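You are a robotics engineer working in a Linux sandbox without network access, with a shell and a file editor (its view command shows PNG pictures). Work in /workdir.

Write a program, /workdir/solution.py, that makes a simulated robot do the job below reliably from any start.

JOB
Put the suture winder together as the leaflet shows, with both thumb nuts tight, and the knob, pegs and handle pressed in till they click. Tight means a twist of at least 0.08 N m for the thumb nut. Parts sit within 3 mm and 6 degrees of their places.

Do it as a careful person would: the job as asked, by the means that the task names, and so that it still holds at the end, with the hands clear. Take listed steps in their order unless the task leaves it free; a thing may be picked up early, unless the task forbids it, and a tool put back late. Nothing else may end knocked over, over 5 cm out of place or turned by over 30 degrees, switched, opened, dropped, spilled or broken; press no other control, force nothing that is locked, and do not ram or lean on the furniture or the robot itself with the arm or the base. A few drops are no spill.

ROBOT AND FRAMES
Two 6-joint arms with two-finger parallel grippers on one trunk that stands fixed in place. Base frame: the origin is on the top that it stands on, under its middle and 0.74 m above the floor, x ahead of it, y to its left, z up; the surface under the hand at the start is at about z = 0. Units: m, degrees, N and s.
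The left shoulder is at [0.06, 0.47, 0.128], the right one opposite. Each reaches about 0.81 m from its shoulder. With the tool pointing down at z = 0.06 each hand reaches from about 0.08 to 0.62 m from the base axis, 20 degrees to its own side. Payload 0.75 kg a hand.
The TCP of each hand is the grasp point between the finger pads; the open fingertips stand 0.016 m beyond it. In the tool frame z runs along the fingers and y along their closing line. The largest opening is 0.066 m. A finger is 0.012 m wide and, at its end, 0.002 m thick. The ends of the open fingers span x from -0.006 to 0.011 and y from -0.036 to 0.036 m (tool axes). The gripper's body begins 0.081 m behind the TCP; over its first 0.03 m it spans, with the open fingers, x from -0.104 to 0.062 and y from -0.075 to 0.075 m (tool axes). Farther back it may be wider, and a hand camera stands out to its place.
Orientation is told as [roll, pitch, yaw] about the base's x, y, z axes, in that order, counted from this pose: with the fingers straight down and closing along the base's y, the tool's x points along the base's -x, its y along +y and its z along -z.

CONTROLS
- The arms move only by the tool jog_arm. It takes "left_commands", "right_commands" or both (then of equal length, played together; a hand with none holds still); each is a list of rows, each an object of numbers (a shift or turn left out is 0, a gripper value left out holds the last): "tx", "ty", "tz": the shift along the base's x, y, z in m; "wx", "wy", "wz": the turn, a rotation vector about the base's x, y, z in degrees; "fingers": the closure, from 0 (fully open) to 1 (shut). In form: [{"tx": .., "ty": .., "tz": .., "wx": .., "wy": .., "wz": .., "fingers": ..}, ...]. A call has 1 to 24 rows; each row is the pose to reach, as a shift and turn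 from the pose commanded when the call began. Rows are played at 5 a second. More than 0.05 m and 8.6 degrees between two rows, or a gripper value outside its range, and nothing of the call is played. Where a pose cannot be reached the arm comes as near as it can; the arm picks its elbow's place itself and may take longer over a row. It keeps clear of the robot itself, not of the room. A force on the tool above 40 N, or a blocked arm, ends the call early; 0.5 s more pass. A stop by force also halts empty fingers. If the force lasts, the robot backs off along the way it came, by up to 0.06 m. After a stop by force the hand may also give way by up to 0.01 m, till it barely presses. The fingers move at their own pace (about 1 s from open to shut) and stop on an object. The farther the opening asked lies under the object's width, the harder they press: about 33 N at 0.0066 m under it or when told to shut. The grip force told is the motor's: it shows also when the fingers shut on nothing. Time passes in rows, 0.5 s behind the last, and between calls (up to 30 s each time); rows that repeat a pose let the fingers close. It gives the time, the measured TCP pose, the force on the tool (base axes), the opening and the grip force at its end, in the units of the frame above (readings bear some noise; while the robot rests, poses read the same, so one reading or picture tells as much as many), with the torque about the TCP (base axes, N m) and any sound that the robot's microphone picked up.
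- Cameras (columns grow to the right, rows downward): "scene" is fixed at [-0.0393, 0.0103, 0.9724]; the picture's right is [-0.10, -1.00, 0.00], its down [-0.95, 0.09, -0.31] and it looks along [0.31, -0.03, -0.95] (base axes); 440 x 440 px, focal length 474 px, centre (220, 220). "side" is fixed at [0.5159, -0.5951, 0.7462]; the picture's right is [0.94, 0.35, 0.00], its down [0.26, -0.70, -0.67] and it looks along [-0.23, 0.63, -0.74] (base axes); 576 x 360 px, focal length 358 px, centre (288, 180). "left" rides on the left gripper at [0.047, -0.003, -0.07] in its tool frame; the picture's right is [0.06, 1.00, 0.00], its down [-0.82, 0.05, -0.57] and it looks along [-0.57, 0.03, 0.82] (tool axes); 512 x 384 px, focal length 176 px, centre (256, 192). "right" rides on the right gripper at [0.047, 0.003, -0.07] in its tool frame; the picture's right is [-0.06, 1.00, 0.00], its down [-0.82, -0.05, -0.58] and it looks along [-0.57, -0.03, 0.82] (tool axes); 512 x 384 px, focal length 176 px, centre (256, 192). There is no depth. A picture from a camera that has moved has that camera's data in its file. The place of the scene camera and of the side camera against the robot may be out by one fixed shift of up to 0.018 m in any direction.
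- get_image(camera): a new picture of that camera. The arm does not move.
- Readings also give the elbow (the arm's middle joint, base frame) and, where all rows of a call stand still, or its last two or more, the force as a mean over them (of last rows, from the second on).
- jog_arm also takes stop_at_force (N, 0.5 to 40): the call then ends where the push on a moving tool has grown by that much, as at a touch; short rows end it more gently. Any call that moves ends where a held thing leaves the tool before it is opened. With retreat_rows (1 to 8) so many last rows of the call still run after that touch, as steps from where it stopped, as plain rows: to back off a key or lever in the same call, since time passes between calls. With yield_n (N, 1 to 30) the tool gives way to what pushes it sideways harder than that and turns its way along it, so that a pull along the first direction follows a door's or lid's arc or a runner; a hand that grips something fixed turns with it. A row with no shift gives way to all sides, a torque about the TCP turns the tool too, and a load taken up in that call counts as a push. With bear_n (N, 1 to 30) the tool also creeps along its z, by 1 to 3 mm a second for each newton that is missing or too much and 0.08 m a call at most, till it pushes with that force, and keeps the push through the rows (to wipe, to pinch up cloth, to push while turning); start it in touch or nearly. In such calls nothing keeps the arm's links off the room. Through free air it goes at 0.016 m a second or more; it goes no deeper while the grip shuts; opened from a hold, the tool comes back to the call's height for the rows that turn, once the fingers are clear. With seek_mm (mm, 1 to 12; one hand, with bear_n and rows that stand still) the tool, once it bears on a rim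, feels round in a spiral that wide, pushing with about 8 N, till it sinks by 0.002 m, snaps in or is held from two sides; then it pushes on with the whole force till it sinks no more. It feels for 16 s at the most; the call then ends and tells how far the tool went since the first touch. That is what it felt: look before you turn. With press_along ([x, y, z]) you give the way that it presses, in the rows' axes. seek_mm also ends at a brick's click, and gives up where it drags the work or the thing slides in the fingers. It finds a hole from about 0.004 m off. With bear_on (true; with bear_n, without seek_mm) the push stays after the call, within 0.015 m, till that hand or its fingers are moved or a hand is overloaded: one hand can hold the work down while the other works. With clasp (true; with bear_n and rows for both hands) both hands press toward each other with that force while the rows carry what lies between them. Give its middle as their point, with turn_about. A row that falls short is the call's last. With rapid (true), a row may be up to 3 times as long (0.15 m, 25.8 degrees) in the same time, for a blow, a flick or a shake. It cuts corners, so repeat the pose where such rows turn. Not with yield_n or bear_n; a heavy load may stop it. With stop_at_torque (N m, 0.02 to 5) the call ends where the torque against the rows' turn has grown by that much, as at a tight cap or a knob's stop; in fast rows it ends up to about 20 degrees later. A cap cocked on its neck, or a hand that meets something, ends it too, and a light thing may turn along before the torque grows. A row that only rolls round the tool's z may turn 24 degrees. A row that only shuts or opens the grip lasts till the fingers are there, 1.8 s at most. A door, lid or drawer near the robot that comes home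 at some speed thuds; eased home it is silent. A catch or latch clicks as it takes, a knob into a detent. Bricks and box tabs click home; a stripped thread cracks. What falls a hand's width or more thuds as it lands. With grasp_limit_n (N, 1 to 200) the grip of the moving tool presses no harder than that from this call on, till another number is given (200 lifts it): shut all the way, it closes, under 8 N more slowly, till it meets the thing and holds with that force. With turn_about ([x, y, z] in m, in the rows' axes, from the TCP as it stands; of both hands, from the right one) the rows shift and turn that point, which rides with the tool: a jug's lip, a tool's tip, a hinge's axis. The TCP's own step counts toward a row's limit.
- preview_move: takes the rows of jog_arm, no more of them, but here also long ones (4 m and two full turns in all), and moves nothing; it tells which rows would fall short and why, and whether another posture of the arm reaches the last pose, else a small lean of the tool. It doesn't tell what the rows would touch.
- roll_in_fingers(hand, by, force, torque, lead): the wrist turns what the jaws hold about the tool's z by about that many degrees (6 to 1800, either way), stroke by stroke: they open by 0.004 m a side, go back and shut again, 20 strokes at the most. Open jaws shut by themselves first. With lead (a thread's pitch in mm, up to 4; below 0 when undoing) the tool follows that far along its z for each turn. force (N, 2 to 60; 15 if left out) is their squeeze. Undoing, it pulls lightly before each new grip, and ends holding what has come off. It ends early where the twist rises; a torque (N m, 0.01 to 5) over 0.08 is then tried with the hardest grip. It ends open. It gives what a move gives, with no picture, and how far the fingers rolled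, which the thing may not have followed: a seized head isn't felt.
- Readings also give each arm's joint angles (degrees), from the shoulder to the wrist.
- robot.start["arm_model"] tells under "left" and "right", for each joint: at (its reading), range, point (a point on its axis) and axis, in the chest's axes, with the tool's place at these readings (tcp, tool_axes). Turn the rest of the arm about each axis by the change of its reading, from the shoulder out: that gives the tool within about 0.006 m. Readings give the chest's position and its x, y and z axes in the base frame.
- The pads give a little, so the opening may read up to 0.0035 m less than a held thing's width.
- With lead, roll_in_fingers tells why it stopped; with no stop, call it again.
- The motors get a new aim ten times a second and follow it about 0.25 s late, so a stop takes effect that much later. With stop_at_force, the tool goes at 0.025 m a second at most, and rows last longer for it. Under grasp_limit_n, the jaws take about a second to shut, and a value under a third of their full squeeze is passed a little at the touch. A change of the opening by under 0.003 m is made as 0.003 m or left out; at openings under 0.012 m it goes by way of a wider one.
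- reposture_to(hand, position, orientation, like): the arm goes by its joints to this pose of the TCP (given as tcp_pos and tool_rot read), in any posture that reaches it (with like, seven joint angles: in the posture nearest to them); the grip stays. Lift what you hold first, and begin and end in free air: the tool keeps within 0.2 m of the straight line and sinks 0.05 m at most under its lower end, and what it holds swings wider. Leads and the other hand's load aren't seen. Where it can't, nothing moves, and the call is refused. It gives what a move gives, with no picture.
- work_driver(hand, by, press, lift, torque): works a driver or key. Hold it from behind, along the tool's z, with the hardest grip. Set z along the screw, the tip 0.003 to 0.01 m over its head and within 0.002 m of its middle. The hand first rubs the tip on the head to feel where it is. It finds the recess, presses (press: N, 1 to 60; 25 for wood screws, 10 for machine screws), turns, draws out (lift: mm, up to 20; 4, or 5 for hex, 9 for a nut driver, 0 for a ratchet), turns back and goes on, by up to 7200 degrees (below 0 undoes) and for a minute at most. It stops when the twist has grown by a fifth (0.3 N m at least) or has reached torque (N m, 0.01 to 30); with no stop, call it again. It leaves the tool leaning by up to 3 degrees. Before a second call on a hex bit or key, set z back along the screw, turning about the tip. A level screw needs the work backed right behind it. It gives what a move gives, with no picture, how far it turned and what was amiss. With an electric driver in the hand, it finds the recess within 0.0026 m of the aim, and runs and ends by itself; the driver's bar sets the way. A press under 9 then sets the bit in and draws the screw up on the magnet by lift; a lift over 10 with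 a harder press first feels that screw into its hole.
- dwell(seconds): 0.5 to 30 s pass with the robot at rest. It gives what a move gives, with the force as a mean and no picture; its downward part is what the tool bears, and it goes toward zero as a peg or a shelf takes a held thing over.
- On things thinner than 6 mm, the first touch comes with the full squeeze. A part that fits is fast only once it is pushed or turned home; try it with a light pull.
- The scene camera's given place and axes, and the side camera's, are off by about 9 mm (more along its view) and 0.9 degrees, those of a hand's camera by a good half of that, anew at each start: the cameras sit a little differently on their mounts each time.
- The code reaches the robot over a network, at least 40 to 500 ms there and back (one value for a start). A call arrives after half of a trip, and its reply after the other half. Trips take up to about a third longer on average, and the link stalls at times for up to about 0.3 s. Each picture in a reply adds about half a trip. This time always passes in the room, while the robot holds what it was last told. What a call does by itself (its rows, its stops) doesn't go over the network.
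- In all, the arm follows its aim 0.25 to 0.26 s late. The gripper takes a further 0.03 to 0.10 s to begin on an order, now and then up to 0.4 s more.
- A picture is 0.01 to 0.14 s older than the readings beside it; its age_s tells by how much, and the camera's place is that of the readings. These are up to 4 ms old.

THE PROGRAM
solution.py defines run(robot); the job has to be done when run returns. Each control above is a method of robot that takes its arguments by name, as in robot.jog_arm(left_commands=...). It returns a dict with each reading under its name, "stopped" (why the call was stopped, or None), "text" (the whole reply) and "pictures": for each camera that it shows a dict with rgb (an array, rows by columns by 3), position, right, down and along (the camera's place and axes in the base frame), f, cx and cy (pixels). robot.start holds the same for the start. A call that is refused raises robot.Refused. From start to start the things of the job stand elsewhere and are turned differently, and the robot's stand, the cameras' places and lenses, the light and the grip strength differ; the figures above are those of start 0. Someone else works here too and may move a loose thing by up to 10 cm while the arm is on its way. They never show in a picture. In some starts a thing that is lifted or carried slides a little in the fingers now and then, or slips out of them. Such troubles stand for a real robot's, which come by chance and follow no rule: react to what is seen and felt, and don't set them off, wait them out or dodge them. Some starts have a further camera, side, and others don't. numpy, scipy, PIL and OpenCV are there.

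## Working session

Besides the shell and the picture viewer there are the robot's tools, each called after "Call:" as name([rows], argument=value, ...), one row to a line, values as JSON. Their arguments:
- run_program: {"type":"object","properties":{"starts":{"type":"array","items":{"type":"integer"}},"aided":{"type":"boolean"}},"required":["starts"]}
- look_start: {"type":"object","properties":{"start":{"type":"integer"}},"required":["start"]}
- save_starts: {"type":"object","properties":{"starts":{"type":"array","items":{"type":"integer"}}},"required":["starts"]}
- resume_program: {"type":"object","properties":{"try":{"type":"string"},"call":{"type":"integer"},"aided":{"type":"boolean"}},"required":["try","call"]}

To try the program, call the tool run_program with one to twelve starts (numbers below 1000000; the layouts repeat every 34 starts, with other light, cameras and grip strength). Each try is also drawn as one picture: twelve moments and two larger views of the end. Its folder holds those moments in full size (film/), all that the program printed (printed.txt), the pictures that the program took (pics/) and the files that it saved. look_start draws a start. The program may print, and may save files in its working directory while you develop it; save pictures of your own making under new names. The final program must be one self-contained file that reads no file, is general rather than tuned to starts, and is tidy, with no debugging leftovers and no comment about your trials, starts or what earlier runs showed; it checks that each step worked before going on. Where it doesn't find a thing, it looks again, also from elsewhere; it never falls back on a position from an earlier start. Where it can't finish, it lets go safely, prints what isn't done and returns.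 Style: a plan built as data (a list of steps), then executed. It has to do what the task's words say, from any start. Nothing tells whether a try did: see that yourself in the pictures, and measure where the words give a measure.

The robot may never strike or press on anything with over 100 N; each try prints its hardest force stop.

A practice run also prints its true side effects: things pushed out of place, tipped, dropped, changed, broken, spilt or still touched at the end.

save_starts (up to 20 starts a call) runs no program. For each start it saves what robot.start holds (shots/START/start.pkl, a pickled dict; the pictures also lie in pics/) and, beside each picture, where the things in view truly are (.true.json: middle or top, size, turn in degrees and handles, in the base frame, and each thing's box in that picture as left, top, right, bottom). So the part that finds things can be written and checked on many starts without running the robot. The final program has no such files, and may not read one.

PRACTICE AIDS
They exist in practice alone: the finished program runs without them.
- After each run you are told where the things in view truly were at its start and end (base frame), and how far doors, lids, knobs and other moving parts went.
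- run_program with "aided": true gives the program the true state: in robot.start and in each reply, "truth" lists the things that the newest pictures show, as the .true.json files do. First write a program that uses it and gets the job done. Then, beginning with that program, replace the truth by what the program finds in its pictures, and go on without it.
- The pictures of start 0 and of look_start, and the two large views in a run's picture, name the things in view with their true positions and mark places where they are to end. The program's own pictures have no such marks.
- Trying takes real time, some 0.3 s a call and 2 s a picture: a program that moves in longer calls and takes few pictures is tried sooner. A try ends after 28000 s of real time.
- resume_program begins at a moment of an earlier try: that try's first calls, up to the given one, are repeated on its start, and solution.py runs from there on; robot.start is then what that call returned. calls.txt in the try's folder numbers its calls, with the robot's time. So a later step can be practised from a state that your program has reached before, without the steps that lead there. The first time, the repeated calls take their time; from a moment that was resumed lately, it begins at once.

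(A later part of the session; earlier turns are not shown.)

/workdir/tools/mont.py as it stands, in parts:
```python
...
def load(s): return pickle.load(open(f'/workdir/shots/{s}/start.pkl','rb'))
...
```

View /workdir/tmp/m1.png

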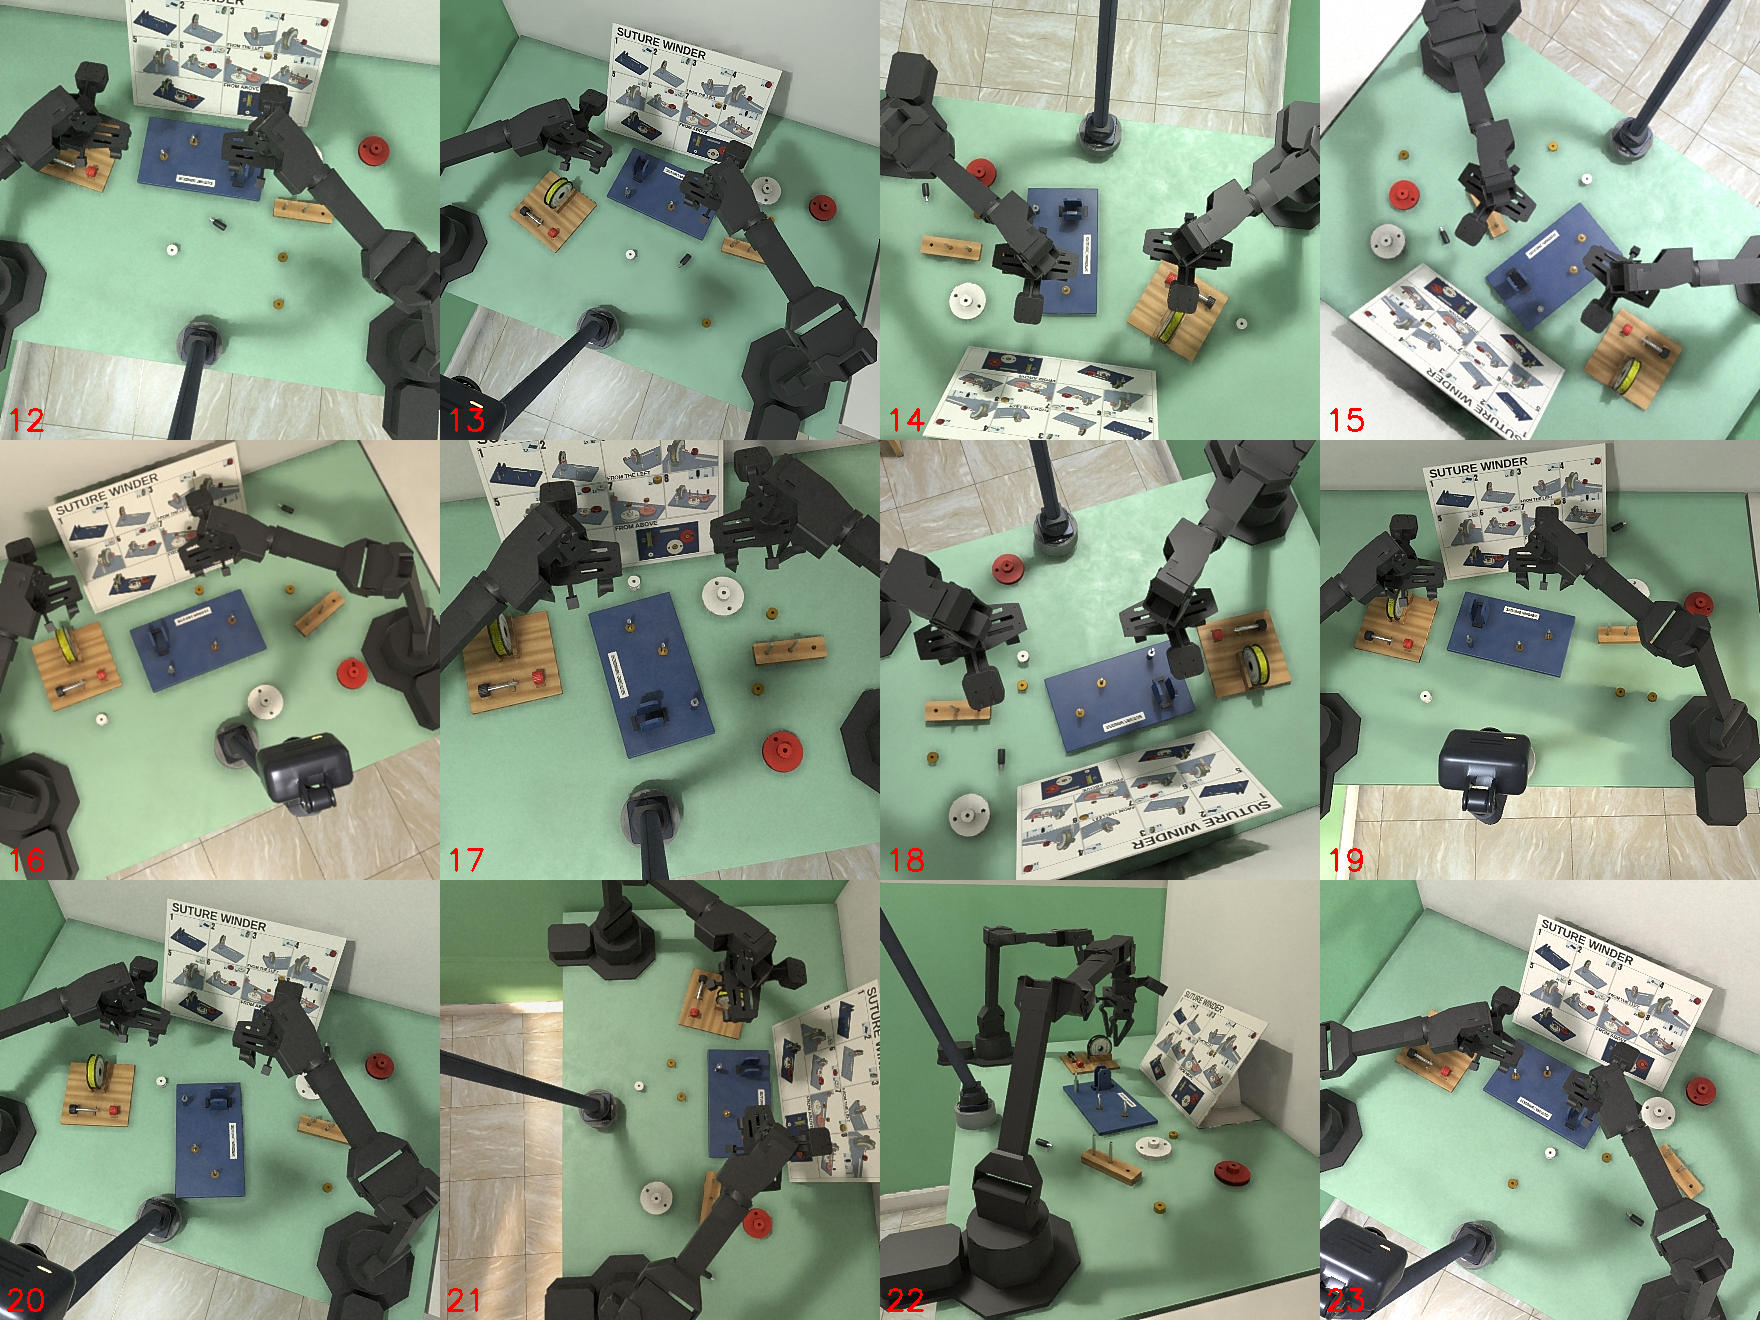

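View /workdir/tmp/m2.png

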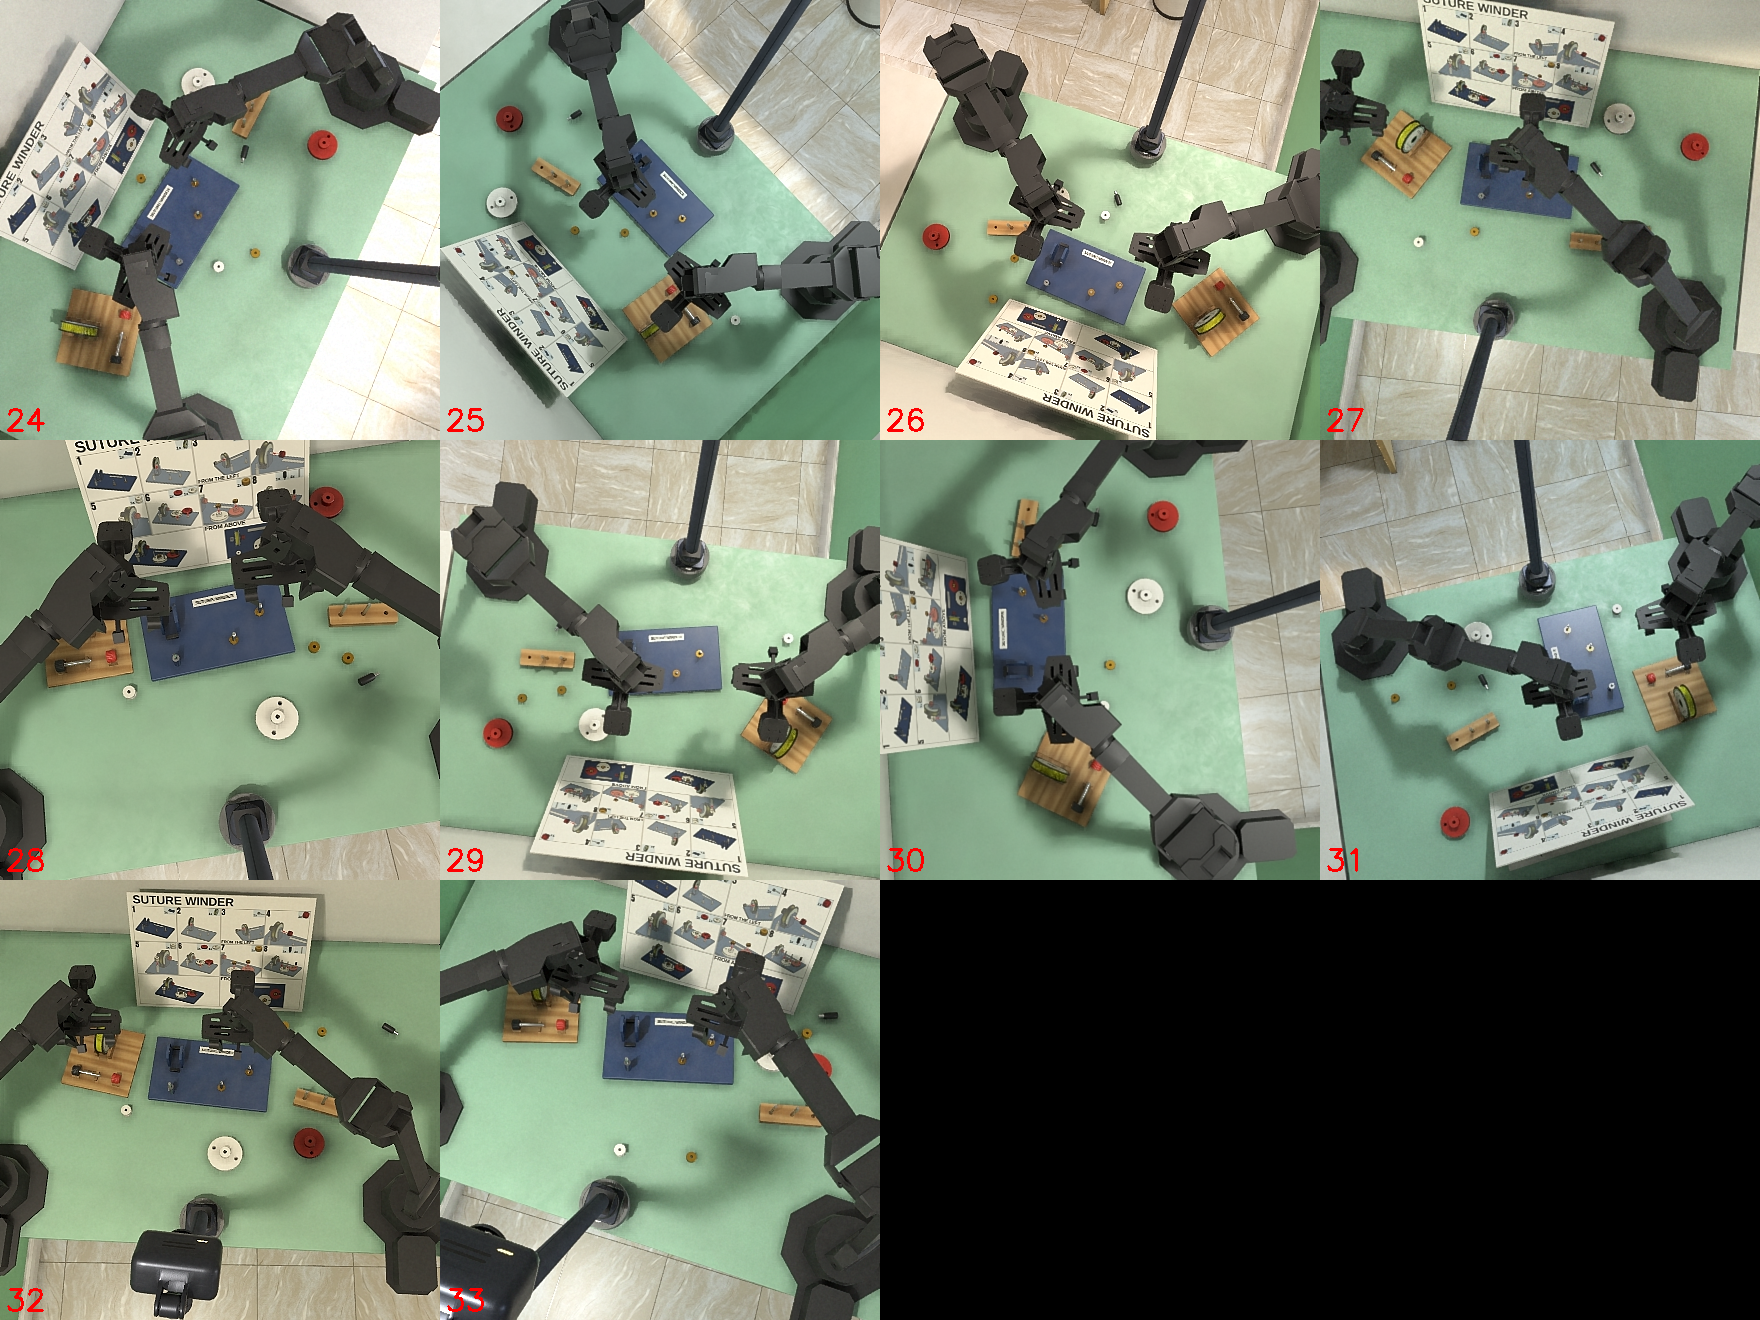

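```bash
cd /workdir; mkdir -p dev; cat > dev/base0.py <<'E'
import numpy as np, pickle, os, time
from scipy.spatial.transform import Rotation as Rot
R0=np.diag([-1.,1,-1])
def rpy(a): return Rot.from_euler('xyz',a,degrees=True).as_matrix()@R0
LOG=[]
class Arm:
    def __init__(s,robot,name):
        s.r=robot;s.n=name;s.last=robot.start
        s.p=np.array(robot.start[name+'_tcp_pos']);s.R=rpy(robot.start[name+'_tool_rot'])
    def go(s,p,R=None,fingers=None,hold=1,step=0.04,astep=7,**kw):
        p=np.array(p,float);R=s.R if R is None else R
        d=p-s.p;w=np.degrees(Rot.from_matrix(R@s.R.T).as_rotvec())
        n=max(1,int(np.ceil(max(np.linalg.norm(d)/step,np.linalg.norm(w)/astep))))
        if n+hold>24:
            s.go(s.p+d/2,Rot.from_rotvec(np.radians(w/2)).as_matrix()@s.R,fingers,0,step,astep,**kw)
            return s.go(p,R,fingers,hold,step,astep,**kw)
        rows=[]
        for i in list(range(1,n+1))+[n]*hold:
            r=dict(zip(('tx','ty','tz','wx','wy','wz'),map(float,np.r_[d,w]*i/n)))
            if fingers is not None:r['fingers']=fingers
            rows.append(r)
        o=s.r.jog_arm(**{s.n+'_commands':rows},**kw);s.p=p;s.R=R;s.last=o
        print(s.n,'cmd',p.round(4),'got',o[s.n+'_tcp_pos'],o[s.n+'_tool_rot'],'F',o[s.n+'_force'],'op',o[s.n+'_opening'],o['stopped'],list(o['pictures']))
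        return o
    def pic(s,cam=None,tag=''):
        o=s.r.get_image(camera=cam or s.n);LOG.append((tag,o));return o
def save():
    pickle.dump(LOG,open('log.pkl','wb'))
E
cat dev/base0.py > solution.py; cat >> solution.py <<'E'
def run(robot):
    print(os.getcwd(),os.listdir('.'),os.path.exists('/workdir/dev'),dir(robot))
    L=Arm(robot,'left');R=Arm(robot,'right')
    o=L.go([0.25,0.42,0.3])
    print(o['text']);print(o.keys())
    n=np.array([-0.8,0,0.6]);up=np.array([0.6,0,0.8]);c=np.array([0.615,-0.013,0.135])
    for v in (0.09,0.0,-0.06):
      for y in (-0.15,-0.05,0.05,0.15):
        R.go(c+up*v+[0,y,0]+n*0.075,rpy([0,-50,0]))
        o=R.pic()
    print(o['text'],o.keys())
    save()
E
```

```text
(no output)
```

Call:
run_program(starts=[0], aided=true)

```text
start 0: the program ran to its end; ended at 21 s after 25 calls; force stops 0; side effects: none; picture: runs/004_start0/film.png
truly, at the start (base frame, m): winder base middle [0.284, 0.02, 0.04], turned -157.0 degrees; yellow line reel middle [0.413, 0.284, 0.055], turned -42.0 degrees; reel axle middle [0.32, 0.295, 0.022], turned -162.0 degrees; guide roller middle [0.21, 0.256, 0.01], turned 73.0 degrees; winding wheel middle [0.402, -0.301, 0.014], turned -75.0 degrees; crank wheel middle [0.21, -0.365, 0.014], turned -91.0 degrees; axle knob middle [0.333, 0.221, 0.022], turned -171.0 degrees; thumb nut middle [0.139, -0.276, 0.006], turned 112.0 degrees; thumb nut middle [0.406, -0.205, 0.006], turned 65.0 degrees; winding peg middle [0.307, -0.191, 0.038], turned -93.0 degrees; winding peg middle [0.304, -0.236, 0.038], turned -93.0 degrees; crank handle middle [0.226, -0.227, 0.008], turned 171.0 degrees; spool rest middle [0.374, 0.277, 0.017], turned -81.0 degrees; peg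 block middle [0.304, -0.236, 0.009], turned -93.0 degrees; leaflet middle [0.631, -0.013, 0.133], turned -90.0 degrees
truly, at the end (base frame, m): winder base middle [0.284, 0.02, 0.04], turned -157.0 degrees; yellow line reel middle [0.413, 0.284, 0.055], turned -42.0 degrees; reel axle middle [0.32, 0.295, 0.022], turned -162.0 degrees; guide roller middle [0.21, 0.256, 0.01], turned 73.0 degrees; winding wheel middle [0.402, -0.301, 0.014], turned -75.0 degrees; crank wheel middle [0.21, -0.365, 0.014], turned -91.0 degrees; axle knob middle [0.333, 0.221, 0.022], turned -171.0 degrees; thumb nut middle [0.139, -0.276, 0.006], turned 112.0 degrees; thumb nut middle [0.406, -0.205, 0.006], turned 65.0 degrees; winding peg middle [0.307, -0.191, 0.038], turned -93.0 degrees; winding peg middle [0.304, -0.236, 0.038], turned -93.0 degrees; crank handle middle [0.226, -0.227, 0.008], turned 171.0 degrees; leaflet middle [0.631, -0.013, 0.133], turned -90.0 degrees; peg block middle [0.304, -0.236, 0.009], turned -93.0 degrees; spool rest middle [0.374, 0.277, 0.017], turned -81.0 degrees
 0.04]
left_opening: 0.066
left_finger_force: 0.0
left_joint angles: [14.6, -28.1, 0.0, 102.2, 0.1, 106.1, 14.6]
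left_elbow: [-0.0262, 0.492, 0.4211]
right_tcp_pos: [0.282, -0.0677, 0.2736]
right_tool_rot: [-0.8, 0.4, 0.1]
right_force: [-3.0, -4.1, -4.0]
right_ft_torque: [0.07, -0.01, 0.05]
right_opening: 0.066
right_finger_force: 0.1
right_joint angles: [61.1, 24.5, 0.0, 46.6, 0.0, 109.8, 61.0]
right_elbow: [0.146, -0.313, 0.3759]
left joints allow a turn about the tool's z of: [190.0, -160.0]
chest position: [0.0, 0.0001, 0.1282]
chest axes: [[1.0, 0.0, 0.0], [0.0, 1.0, 0.0], [0.0, 0.0, 1.0]]
dict_keys(['stopped', 'text', 'time', 'left_tcp_pos', 'left_tool_rot', 'left_force', 'left_ft_torque', 'left_opening', 'left_finger_force', 'left_joint angles', 'left_elbow', 'right_tcp_pos', 'right_tool_rot', 'right_force', 'right_ft_torque', 'right_opening', 'right_finger_force', 'right_joint angles', 'right_elbow', "left joints allow a turn about the tool's z of", 'chest position', 'chest axes', 'truth', 'pictures'])
right cmd [ 0.609 -0.163  0.252] got [0.605, -0.1618, 0.2569] [0.4, -49.9, 0.7] F [-3.8, -1.9, 2.1] op 0.066 None []
right cmd [ 0.609 -0.063  0.252] got [0.6094, -0.0854, 0.2448] [-0.7, -49.3, 1.1] F [-4.0, -3.7, -0.3] op 0.066 None []
right cmd [0.609 0.037 0.252] got [0.6092, -0.0841, 0.2488] [0.0, -49.9, 0.8] F [-1.4, -2.1, -0.4] op 0.066 None []
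right cmd [0.609 0.137 0.252] got [0.6077, -0.084, 0.2546] [0.6, -50.2, 0.3] F [-5.4, -5.5, 0.5] op 0.066 None []
right cmd [ 0.555 -0.163  0.18 ] got [0.5542, -0.3801, 0.1677] [0.2, -48.5, 0.7] F [11.7, 5.1, -0.4] op 0.066 None []
right cmd [ 0.555 -0.063  0.18 ] got [0.5483, -0.2828, 0.179] [0.3, -49.7, 0.7] F [-10.0, -7.1, -0.6] op 0.066 None []
right cmd [0.555 0.037 0.18 ] got [0.5491, -0.1853, 0.1802] [0.1, -49.7, 0.9] F [-9.2, -9.5, -2.6] op 0.066 None []
right cmd [0.555 0.137 0.18 ] got [0.552, -0.0845, 0.1788] [0.1, -49.8, 0.7] F [-11.8, -12.8, -2.6] op 0.066 None []
right cmd [ 0.519 -0.163  0.132] got [0.5172, -0.3837, 0.1236] [0.2, -48.8, 0.6] F [11.5, 4.1, -3.3] op 0.066 None []
right cmd [ 0.519 -0.063  0.132] got [0.5137, -0.288, 0.1325] [0.4, -49.8, 0.7] F [-9.2, -6.7, -0.1] op 0.066 None []
right cmd [0.519 0.037 0.132] got [0.5154, -0.1869, 0.1321] [-0.1, -49.9, 1.2] F [-9.1, -9.3, -0.3] op 0.066 None []
right cmd [0.519 0.137 0.132] got [0.5143, -0.0853, 0.1291] [0.0, -49.9, 0.7] F [-9.0, -12.2, -1.2] op 0.066 None []
taken dict_keys(['stopped', 'text', 'taken', 'truth', 'pictures'])
```

```bash
cd /workdir; ls -R runs/004_start0 | head -80; head -c 1500 runs/004_start0/printed.txt; cat runs/004_start0/calls.txt | head
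```

```text
runs/004_start0:
calls.txt
film
film.png
log.pkl
pics
printed.txt
solution.py

runs/004_start0/film:
00_0s.png
01_0s.png
02_6s.png
03_6s.png
04_6s.png
05_12s.png
06_12s.png
07_17s.png
08_17s.png
09_17s.png
10_21s.png
11_21s.png

runs/004_start0/pics:
000_left.json
000_left.png
000_right.json
000_right.png
000_scene.json
000_scene.png
000_side.json
000_side.png
003_right.json
003_right.png
006_right.json
006_right.png
008_right.json
008_right.png
010_right.json
010_right.png
012_right.json
012_right.png
015_right.json
015_right.png
017_right.json
017_right.png
019_right.json
019_right.png
022_right.json
022_right.png
024_right.json
024_right.png
026_right.json
026_right.png
028_right.json
028_right.png
/workdir/runs/004_start0 ['.link', 'solution.py', 'printed.txt', 'pics'] True ['Refused', '__class__', '__delattr__', '__dict__', '__dir__', '__doc__', '__eq__', '__firstlineno__', '__format__', '__ge__', '__getattr__', '__getattribute__', '__getstate__', '__gt__', '__hash__', '__init__', '__init_subclass__', '__le__', '__lt__', '__module__', '__ne__', '__new__', '__reduce__', '__reduce_ex__', '__repr__', '__setattr__', '__sizeof__', '__static_attributes__', '__str__', '__subclasshook__', '__weakref__', '_answer', '_n', 'start']
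left cmd [0.25 0.42 0.3 ] got [0.2526, 0.4195, 0.3029] [0.0, 0.2, 0.0] F [6.4, -1.5, 3.8] op 0.066 None []
time: 2.0
left_tcp_pos: [0.2526, 0.4195, 0.3029]
left_tool_rot: [0.0, 0.2, 0.0]
left_force: [6.4, -1.5, 3.8]
left_ft_torque: [-0.04, -0.26, 0.04]
left_opening: 0.066
left_finger_force: 0.0
left_joint angles: [14.6, -28.1, 0.0, 102.2, 0.1, 106.1, 14.6]
left_elbow: [-0.0262, 0.492, 0.4211]
right_tcp_pos: [0.282, -0.0677, 0.2736]
right_tool_rot: [-0.8, 0.4, 0.1]
right_force: [-3.0, -4.1, -4.0]
right_ft_torque: [0.07, -0.01, 0.05]
right_opening: 0.066
right_finger_force: 0.1
right_joint angles: [61.1, 24.5, 0.0, 46.6, 0.0, 109.8, 61.0]
right_elbow: [0.146, -0.313, 0.3759]
left joints allow a turn about the tool's z of: [190.0, -160.0]
chest position: [0.0, 0.0001, 0.1282]
chest axes: [[1.0, 0.0, 0.0], [0.0, 1.0, 0.0], [0.0, 0.0, 1.0]]
dict_keys(['stopped', 'text', 'time', 'left_tcp_pos', 'left_tool_rot', 'left_force', 'left_ft_torque', 'left_opening'1 2.0 s jog_arm
2 4.5 s jog_arm
3 4.6 s get_image
4 5.8 s jog_arm
5 5.8 s get_image
6 6.7 s jog_arm
7 6.8 s get_image
8 7.6 s jog_arm
9 7.6 s get_image
10 10.2 s jog_arm
```

View /workdir/runs/004_start0/film.png

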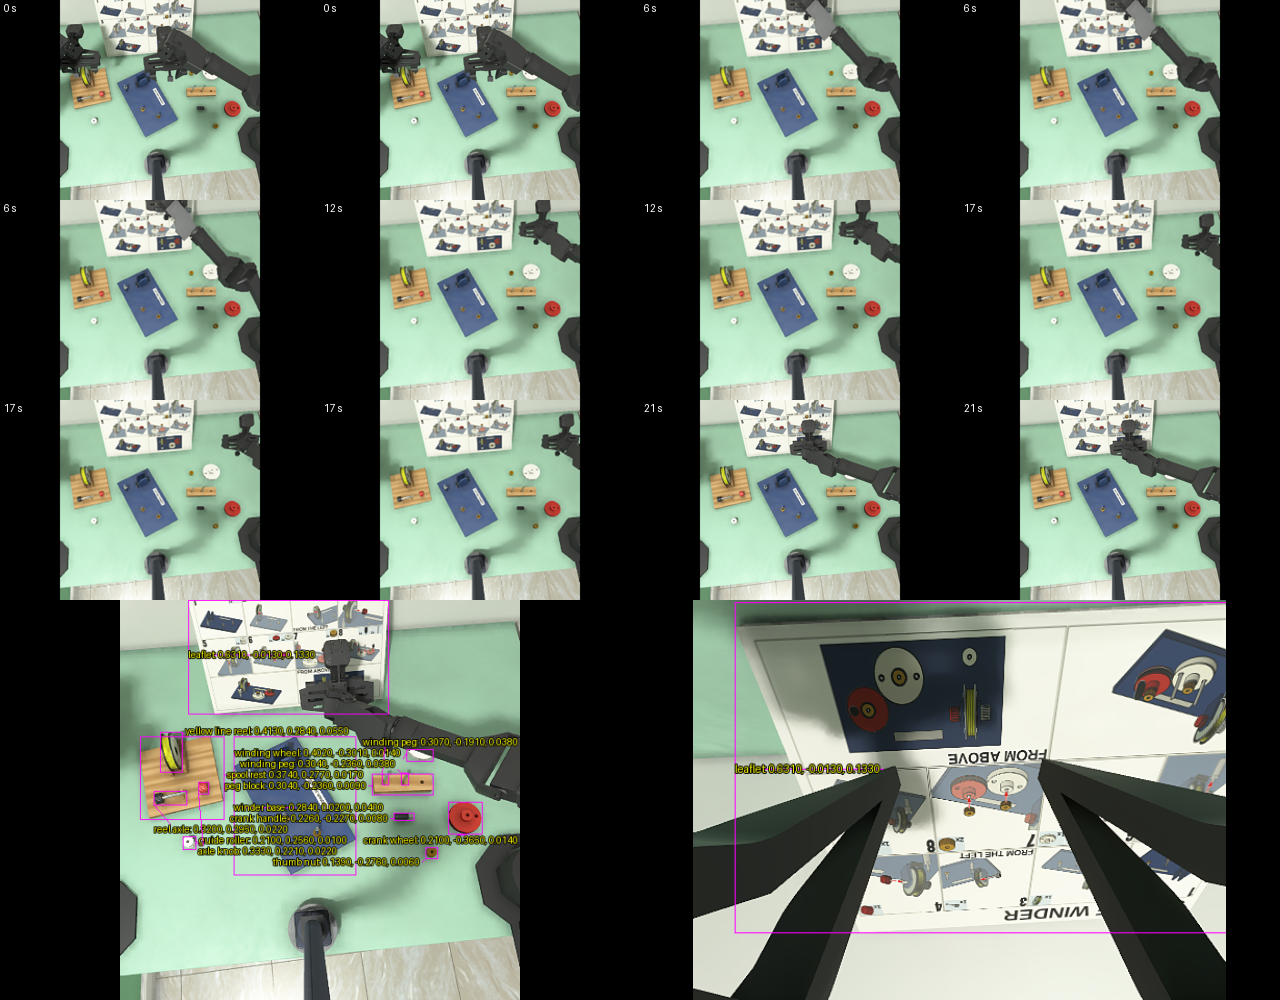

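```bash
cd /workdir; cat >> dev/base0.py <<'E'
def Rz(a): return Rot.from_euler('z',a,degrees=True).as_matrix()
def Ry(a): return Rot.from_euler('y',a,degrees=True).as_matrix()
def Rx(a): return Rot.from_euler('x',a,degrees=True).as_matrix()
UA=np.hypot(.3,.06);FA=.3;WR=.2;OFF=np.degrees(np.arctan2(.06,.3))
def fk(n,q):
    sg=1 if n=='right' else -1
    q0,q1,_,q3,q4,q5,q6=q
    p=np.array([.06,-.47*sg,.1282]);R=Rz(sg*q0)@Ry(q1)
    p=p+R@[.06,0,.3];R=R@Ry(q3);p=p+R@[0,0,FA]
    R=R@Rz(sg*q4)@Ry(q5)@Rz(sg*q6)
    return p+R@[0,0,WR],R
def ik(n,p,R):
    sg=1 if n=='right' else -1
    w=np.array(p)-R[:,2]*WR-[.06,-.47*sg,.1282]
    h=np.degrees(np.arctan2(w[1],w[0]));r=np.hypot(w[0],w[1]);d=np.linalg.norm(w)
    if d>UA+FA: return None
    a=np.degrees(np.arccos((UA*UA+d*d-FA*FA)/(2*UA*d)));b=np.degrees(np.arccos((UA*UA+FA*FA-d*d)/(2*UA*FA)))
    q1=np.degrees(np.arctan2(r,w[2]))-a-OFF;q3=180-b+OFF
    M=(Rz(h)@Ry(q1+q3)).T@R
    e=Rot.from_matrix(M).as_euler('ZYZ',degrees=True)
    return np.array([sg*h,q1,0,q3,sg*e[0],e[1],sg*e[2]])
E
cat dev/base0.py > tmp/t.py; cat >> tmp/t.py <<'E'
L=pickle.load(open('shots/0/start.pkl','rb'))
for n in('left','right'):
    p,R=fk(n,L['arm_model'][n]['at']);print(p,L[n+'_tcp_pos'],R.T.round(4),L['arm_model'][n]['tool_axes'],ik(n,p,R))
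print(fk('left',[14.6, -28.1, 0.0, 102.2, 0.1, 106.1, 14.6]))
n=np.array([-0.8,0,0.6]);up=np.array([0.6,0,0.8]);c=np.array([0.615,-0.013,0.135])
for v in (0.12,0.05,-0.02):
  for y in (-0.15,-0.05,0.0):
    print(ik('right',c+up*v+[0,y,0]+n*0.06,rpy([0,-55,25])))
E
python3 tmp/t.py
```

```text
[0.3463595  0.23481359 0.23156264] [0.3459, 0.2352, 0.2317] [[-1.      0.0014  0.0084]
 [ 0.0014  1.      0.0062]
 [-0.0084  0.0062 -0.9999]] [[-1.0, 0.0006, 0.0076], [0.0006, 1.0, 0.0062], [-0.0076, 0.0062, -1.0]] [3.938e+01 2.440e+00 0.000e+00 8.638e+01 3.000e-02 9.178e+01 3.930e+01]
[ 0.28239196 -0.06693356  0.27307874] [0.2822, -0.0674, 0.2734] [[-1.     -0.0019  0.0071]
 [-0.002   0.9999 -0.0118]
 [-0.0071 -0.0118 -0.9999]] [[-1.0, -0.001, 0.0062], [-0.0011, 0.9999, -0.0117], [-0.0062, -0.0117, -0.9999]] [6.1100e+01 2.4540e+01 0.0000e+00 4.6620e+01 3.0000e-02 1.0963e+02
 6.1000e+01]
(array([0.25292334, 0.41940067, 0.30328804]), array([[-9.99992661e-01,  4.79663705e-04, -3.80101217e-03],
       [ 4.82490222e-04,  9.99999608e-01, -7.42740107e-04],
       [ 3.80065442e-03, -7.44568607e-04, -9.99992500e-01]]))
[28.91049461 27.6120098   0.         59.42786987 -5.19019336 38.13717747
  6.33183211]
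[ 38.11582733  48.31220886   0.          22.45933108 -13.012925
  55.64089833  15.04323991]
None
[ 31.46539971  20.65825099   0.          81.27420413 -13.21200642
  23.80188593  15.84197294]
[ 41.00232398  33.45876674   0.          60.30432738 -23.4473147
  34.57771942  28.99319767]
[ 44.94413126  43.3688158    0.          42.68760212 -24.08174586
  43.2180033   29.79808529]
[ 34.45575389  17.63831992   0.          97.23852023 -36.7151629
  13.00895122  41.46077743]
[ 44.26680944  29.07036569   0.          78.6955801  -41.06051849
  24.29885518  49.78546958]
[ 48.21480594  36.55652635   0.          65.70820366 -38.87220607
  30.96405628  48.47395181]
```

```bash
cd /workdir; cat dev/base0.py > solution.py; cat >> solution.py <<'E'
def run(robot):
    L=Arm(robot,'left');R=Arm(robot,'right')
    L.go([0.25,0.42,0.3])
    n=np.array([-0.8,0,0.6]);up=np.array([0.6,0,0.8]);c=np.array([0.615,-0.013,0.135])
    for A,sg in((R,1),(L,-1)):
      for v in (0.12,0.05,-0.02):
        for y in (-0.16,-0.06):
            p=c+up*v+[0,y*sg,0]+n*0.055
            Q=rpy([0,-68,12*sg])
            if ik(A.n,p,Q) is None: print('no');continue
            A.go(p,Q)
            o=A.pic()
      A.go([0.4,-0.3*sg,0.3],rpy([0,-20,0]))
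    save()
E
```

```text
(no output)
```

Call:
run_program(starts=[0])

```text
start 0: the program ran to its end; ended at 28 s after 27 calls; force stops 0; side effects: none; picture: runs/005_start0/film.png
truly, at the start (base frame, m): winder base middle [0.284, 0.02, 0.04], turned -157.0 degrees; yellow line reel middle [0.413, 0.284, 0.055], turned -42.0 degrees; reel axle middle [0.32, 0.295, 0.022], turned -162.0 degrees; guide roller middle [0.21, 0.256, 0.01], turned 73.0 degrees; winding wheel middle [0.402, -0.301, 0.014], turned -75.0 degrees; crank wheel middle [0.21, -0.365, 0.014], turned -91.0 degrees; axle knob middle [0.333, 0.221, 0.022], turned -171.0 degrees; thumb nut middle [0.139, -0.276, 0.006], turned 112.0 degrees; thumb nut middle [0.406, -0.205, 0.006], turned 65.0 degrees; winding peg middle [0.307, -0.191, 0.038], turned -93.0 degrees; winding peg middle [0.304, -0.236, 0.038], turned -93.0 degrees; crank handle middle [0.226, -0.227, 0.008], turned 171.0 degrees; spool rest middle [0.374, 0.277, 0.017], turned -81.0 degrees; peg block middle [0.304, -0.236, 0.009], turned -93.0 degrees; leaflet middle [0.631, -0.013, 0.133], turned -90.0 degrees
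truly, at the end (base frame, m): winder base middle [0.284, 0.02, 0.04], turned -157.0 degrees; yellow line reel middle [0.413, 0.284, 0.055], turned -42.0 degrees; reel axle middle [0.32, 0.295, 0.022], turned -162.0 degrees; guide roller middle [0.21, 0.256, 0.01], turned 73.0 degrees; winding wheel middle [0.402, -0.301, 0.014], turned -75.0 degrees; crank wheel middle [0.21, -0.365, 0.014], turned -91.0 degrees; axle knob middle [0.333, 0.221, 0.022], turned -171.0 degrees; thumb nut middle [0.139, -0.276, 0.006], turned 112.0 degrees; thumb nut middle [0.406, -0.205, 0.006], turned 65.0 degrees; winding peg middle [0.307, -0.191, 0.038], turned -93.0 degrees; winding peg middle [0.304, -0.236, 0.038], turned -93.0 degrees; crank handle middle [0.226, -0.227, 0.008], turned 171.0 degrees; spool rest middle [0.374, 0.277, 0.017], turned -81.0 degrees; peg block middle [0.304, -0.236, 0.009], turned -93.0 degrees; leaflet middle [0.631, -0.014, 0.133], turned -90.0 degrees
left cmd [0.25 0.42 0.3 ] got [0.2526, 0.4195, 0.3027] [0.0, 0.2, 0.0] F [6.5, -1.5, 3.9] op 0.066 None []
right cmd [ 0.643 -0.173  0.264] got [0.6393, -0.1714, 0.2676] [1.1, -68.0, 11.9] F [-0.3, 1.1, 3.9] op 0.066 None []
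right cmd [ 0.643 -0.073  0.264] got [0.6407, -0.0761, 0.2604] [0.4, -67.7, 12.6] F [-15.0, -14.4, -4.4] op 0.066 None []
right cmd [ 0.601 -0.173  0.208] got [0.6026, -0.1731, 0.1884] [-1.3, -66.2, 14.3] F [10.8, 8.4, -3.2] op 0.066 None []
right cmd [ 0.601 -0.073  0.208] got [0.5972, -0.0759, 0.2089] [0.1, -67.6, 12.9] F [-10.7, -12.3, -1.9] op 0.066 None []
right cmd [ 0.559 -0.173  0.152] got [0.5569, -0.1718, 0.1366] [-1.5, -66.5, 14.5] F [8.7, 8.5, -3.2] op 0.066 None []
right cmd [ 0.559 -0.073  0.152] got [0.5542, -0.0761, 0.1515] [0.2, -67.7, 13.0] F [-9.3, -11.0, 0.5] op 0.066 None []
right cmd [ 0.4 -0.3  0.3] got [0.4002, -0.3001, 0.2932] [-0.1, -18.3, 0.4] F [0.0, 0.7, -7.5] op 0.066 None []
left cmd [0.643 0.147 0.264] got [0.6415, 0.1499, 0.2581] [0.3, -67.1, -12.5] F [-9.3, 7.6, -1.4] op 0.066 None []
left cmd [0.643 0.047 0.264] got [0.6449, 0.0496, 0.2568] [0.6, -67.6, -13.2] F [-14.5, 15.2, -4.7] op 0.066 None []
left cmd [0.601 0.147 0.208] got [0.602, 0.1428, 0.1858] [2.3, -66.2, -14.7] F [10.3, -8.4, -1.8] op 0.066 None []
left cmd [0.601 0.047 0.208] got [0.6012, 0.0476, 0.2032] [0.5, -67.6, -13.2] F [-9.5, 10.7, -1.1] op 0.066 None []
left cmd [0.559 0.147 0.152] got [0.558, 0.1459, 0.1317] [2.3, -66.5, -14.7] F [7.5, -7.3, -3.3] op 0.066 None []
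left cmd [0.559 0.047 0.152] got [0.5553, 0.0493, 0.1491] [0.5, -67.6, -13.2] F [-7.4, 9.1, 1.4] op 0.066 None []
left cmd [0.4 0.3 0.3] got [0.4018, 0.3003, 0.2916] [0.5, -18.9, -0.6] F [-0.1, -1.2, -4.9] op 0.066 None []
```

```bash
cd /workdir; python3 - <<'E'
import pickle,numpy as np,cv2
from PIL import Image
L=pickle.load(open('runs/005_start0/log.pkl','rb'))
ims=[cv2.resize(list(o['pictures'].values())[0]['rgb'][::-1,::-1][110:].copy(),None,fx=1.8,fy=1.8,interpolation=cv2.INTER_CUBIC) for t,o in L]
Image.fromarray(np.vstack([np.hstack([ims[2*i+1],ims[2*i]]) for i in range(3)])).save('tmp/a.png')
Image.fromarray(np.vstack([np.hstack([ims[6+2*i],ims[7+2*i]]) for i in range(3)])).save('tmp/b.png')
E
```

```text
(no output)
```

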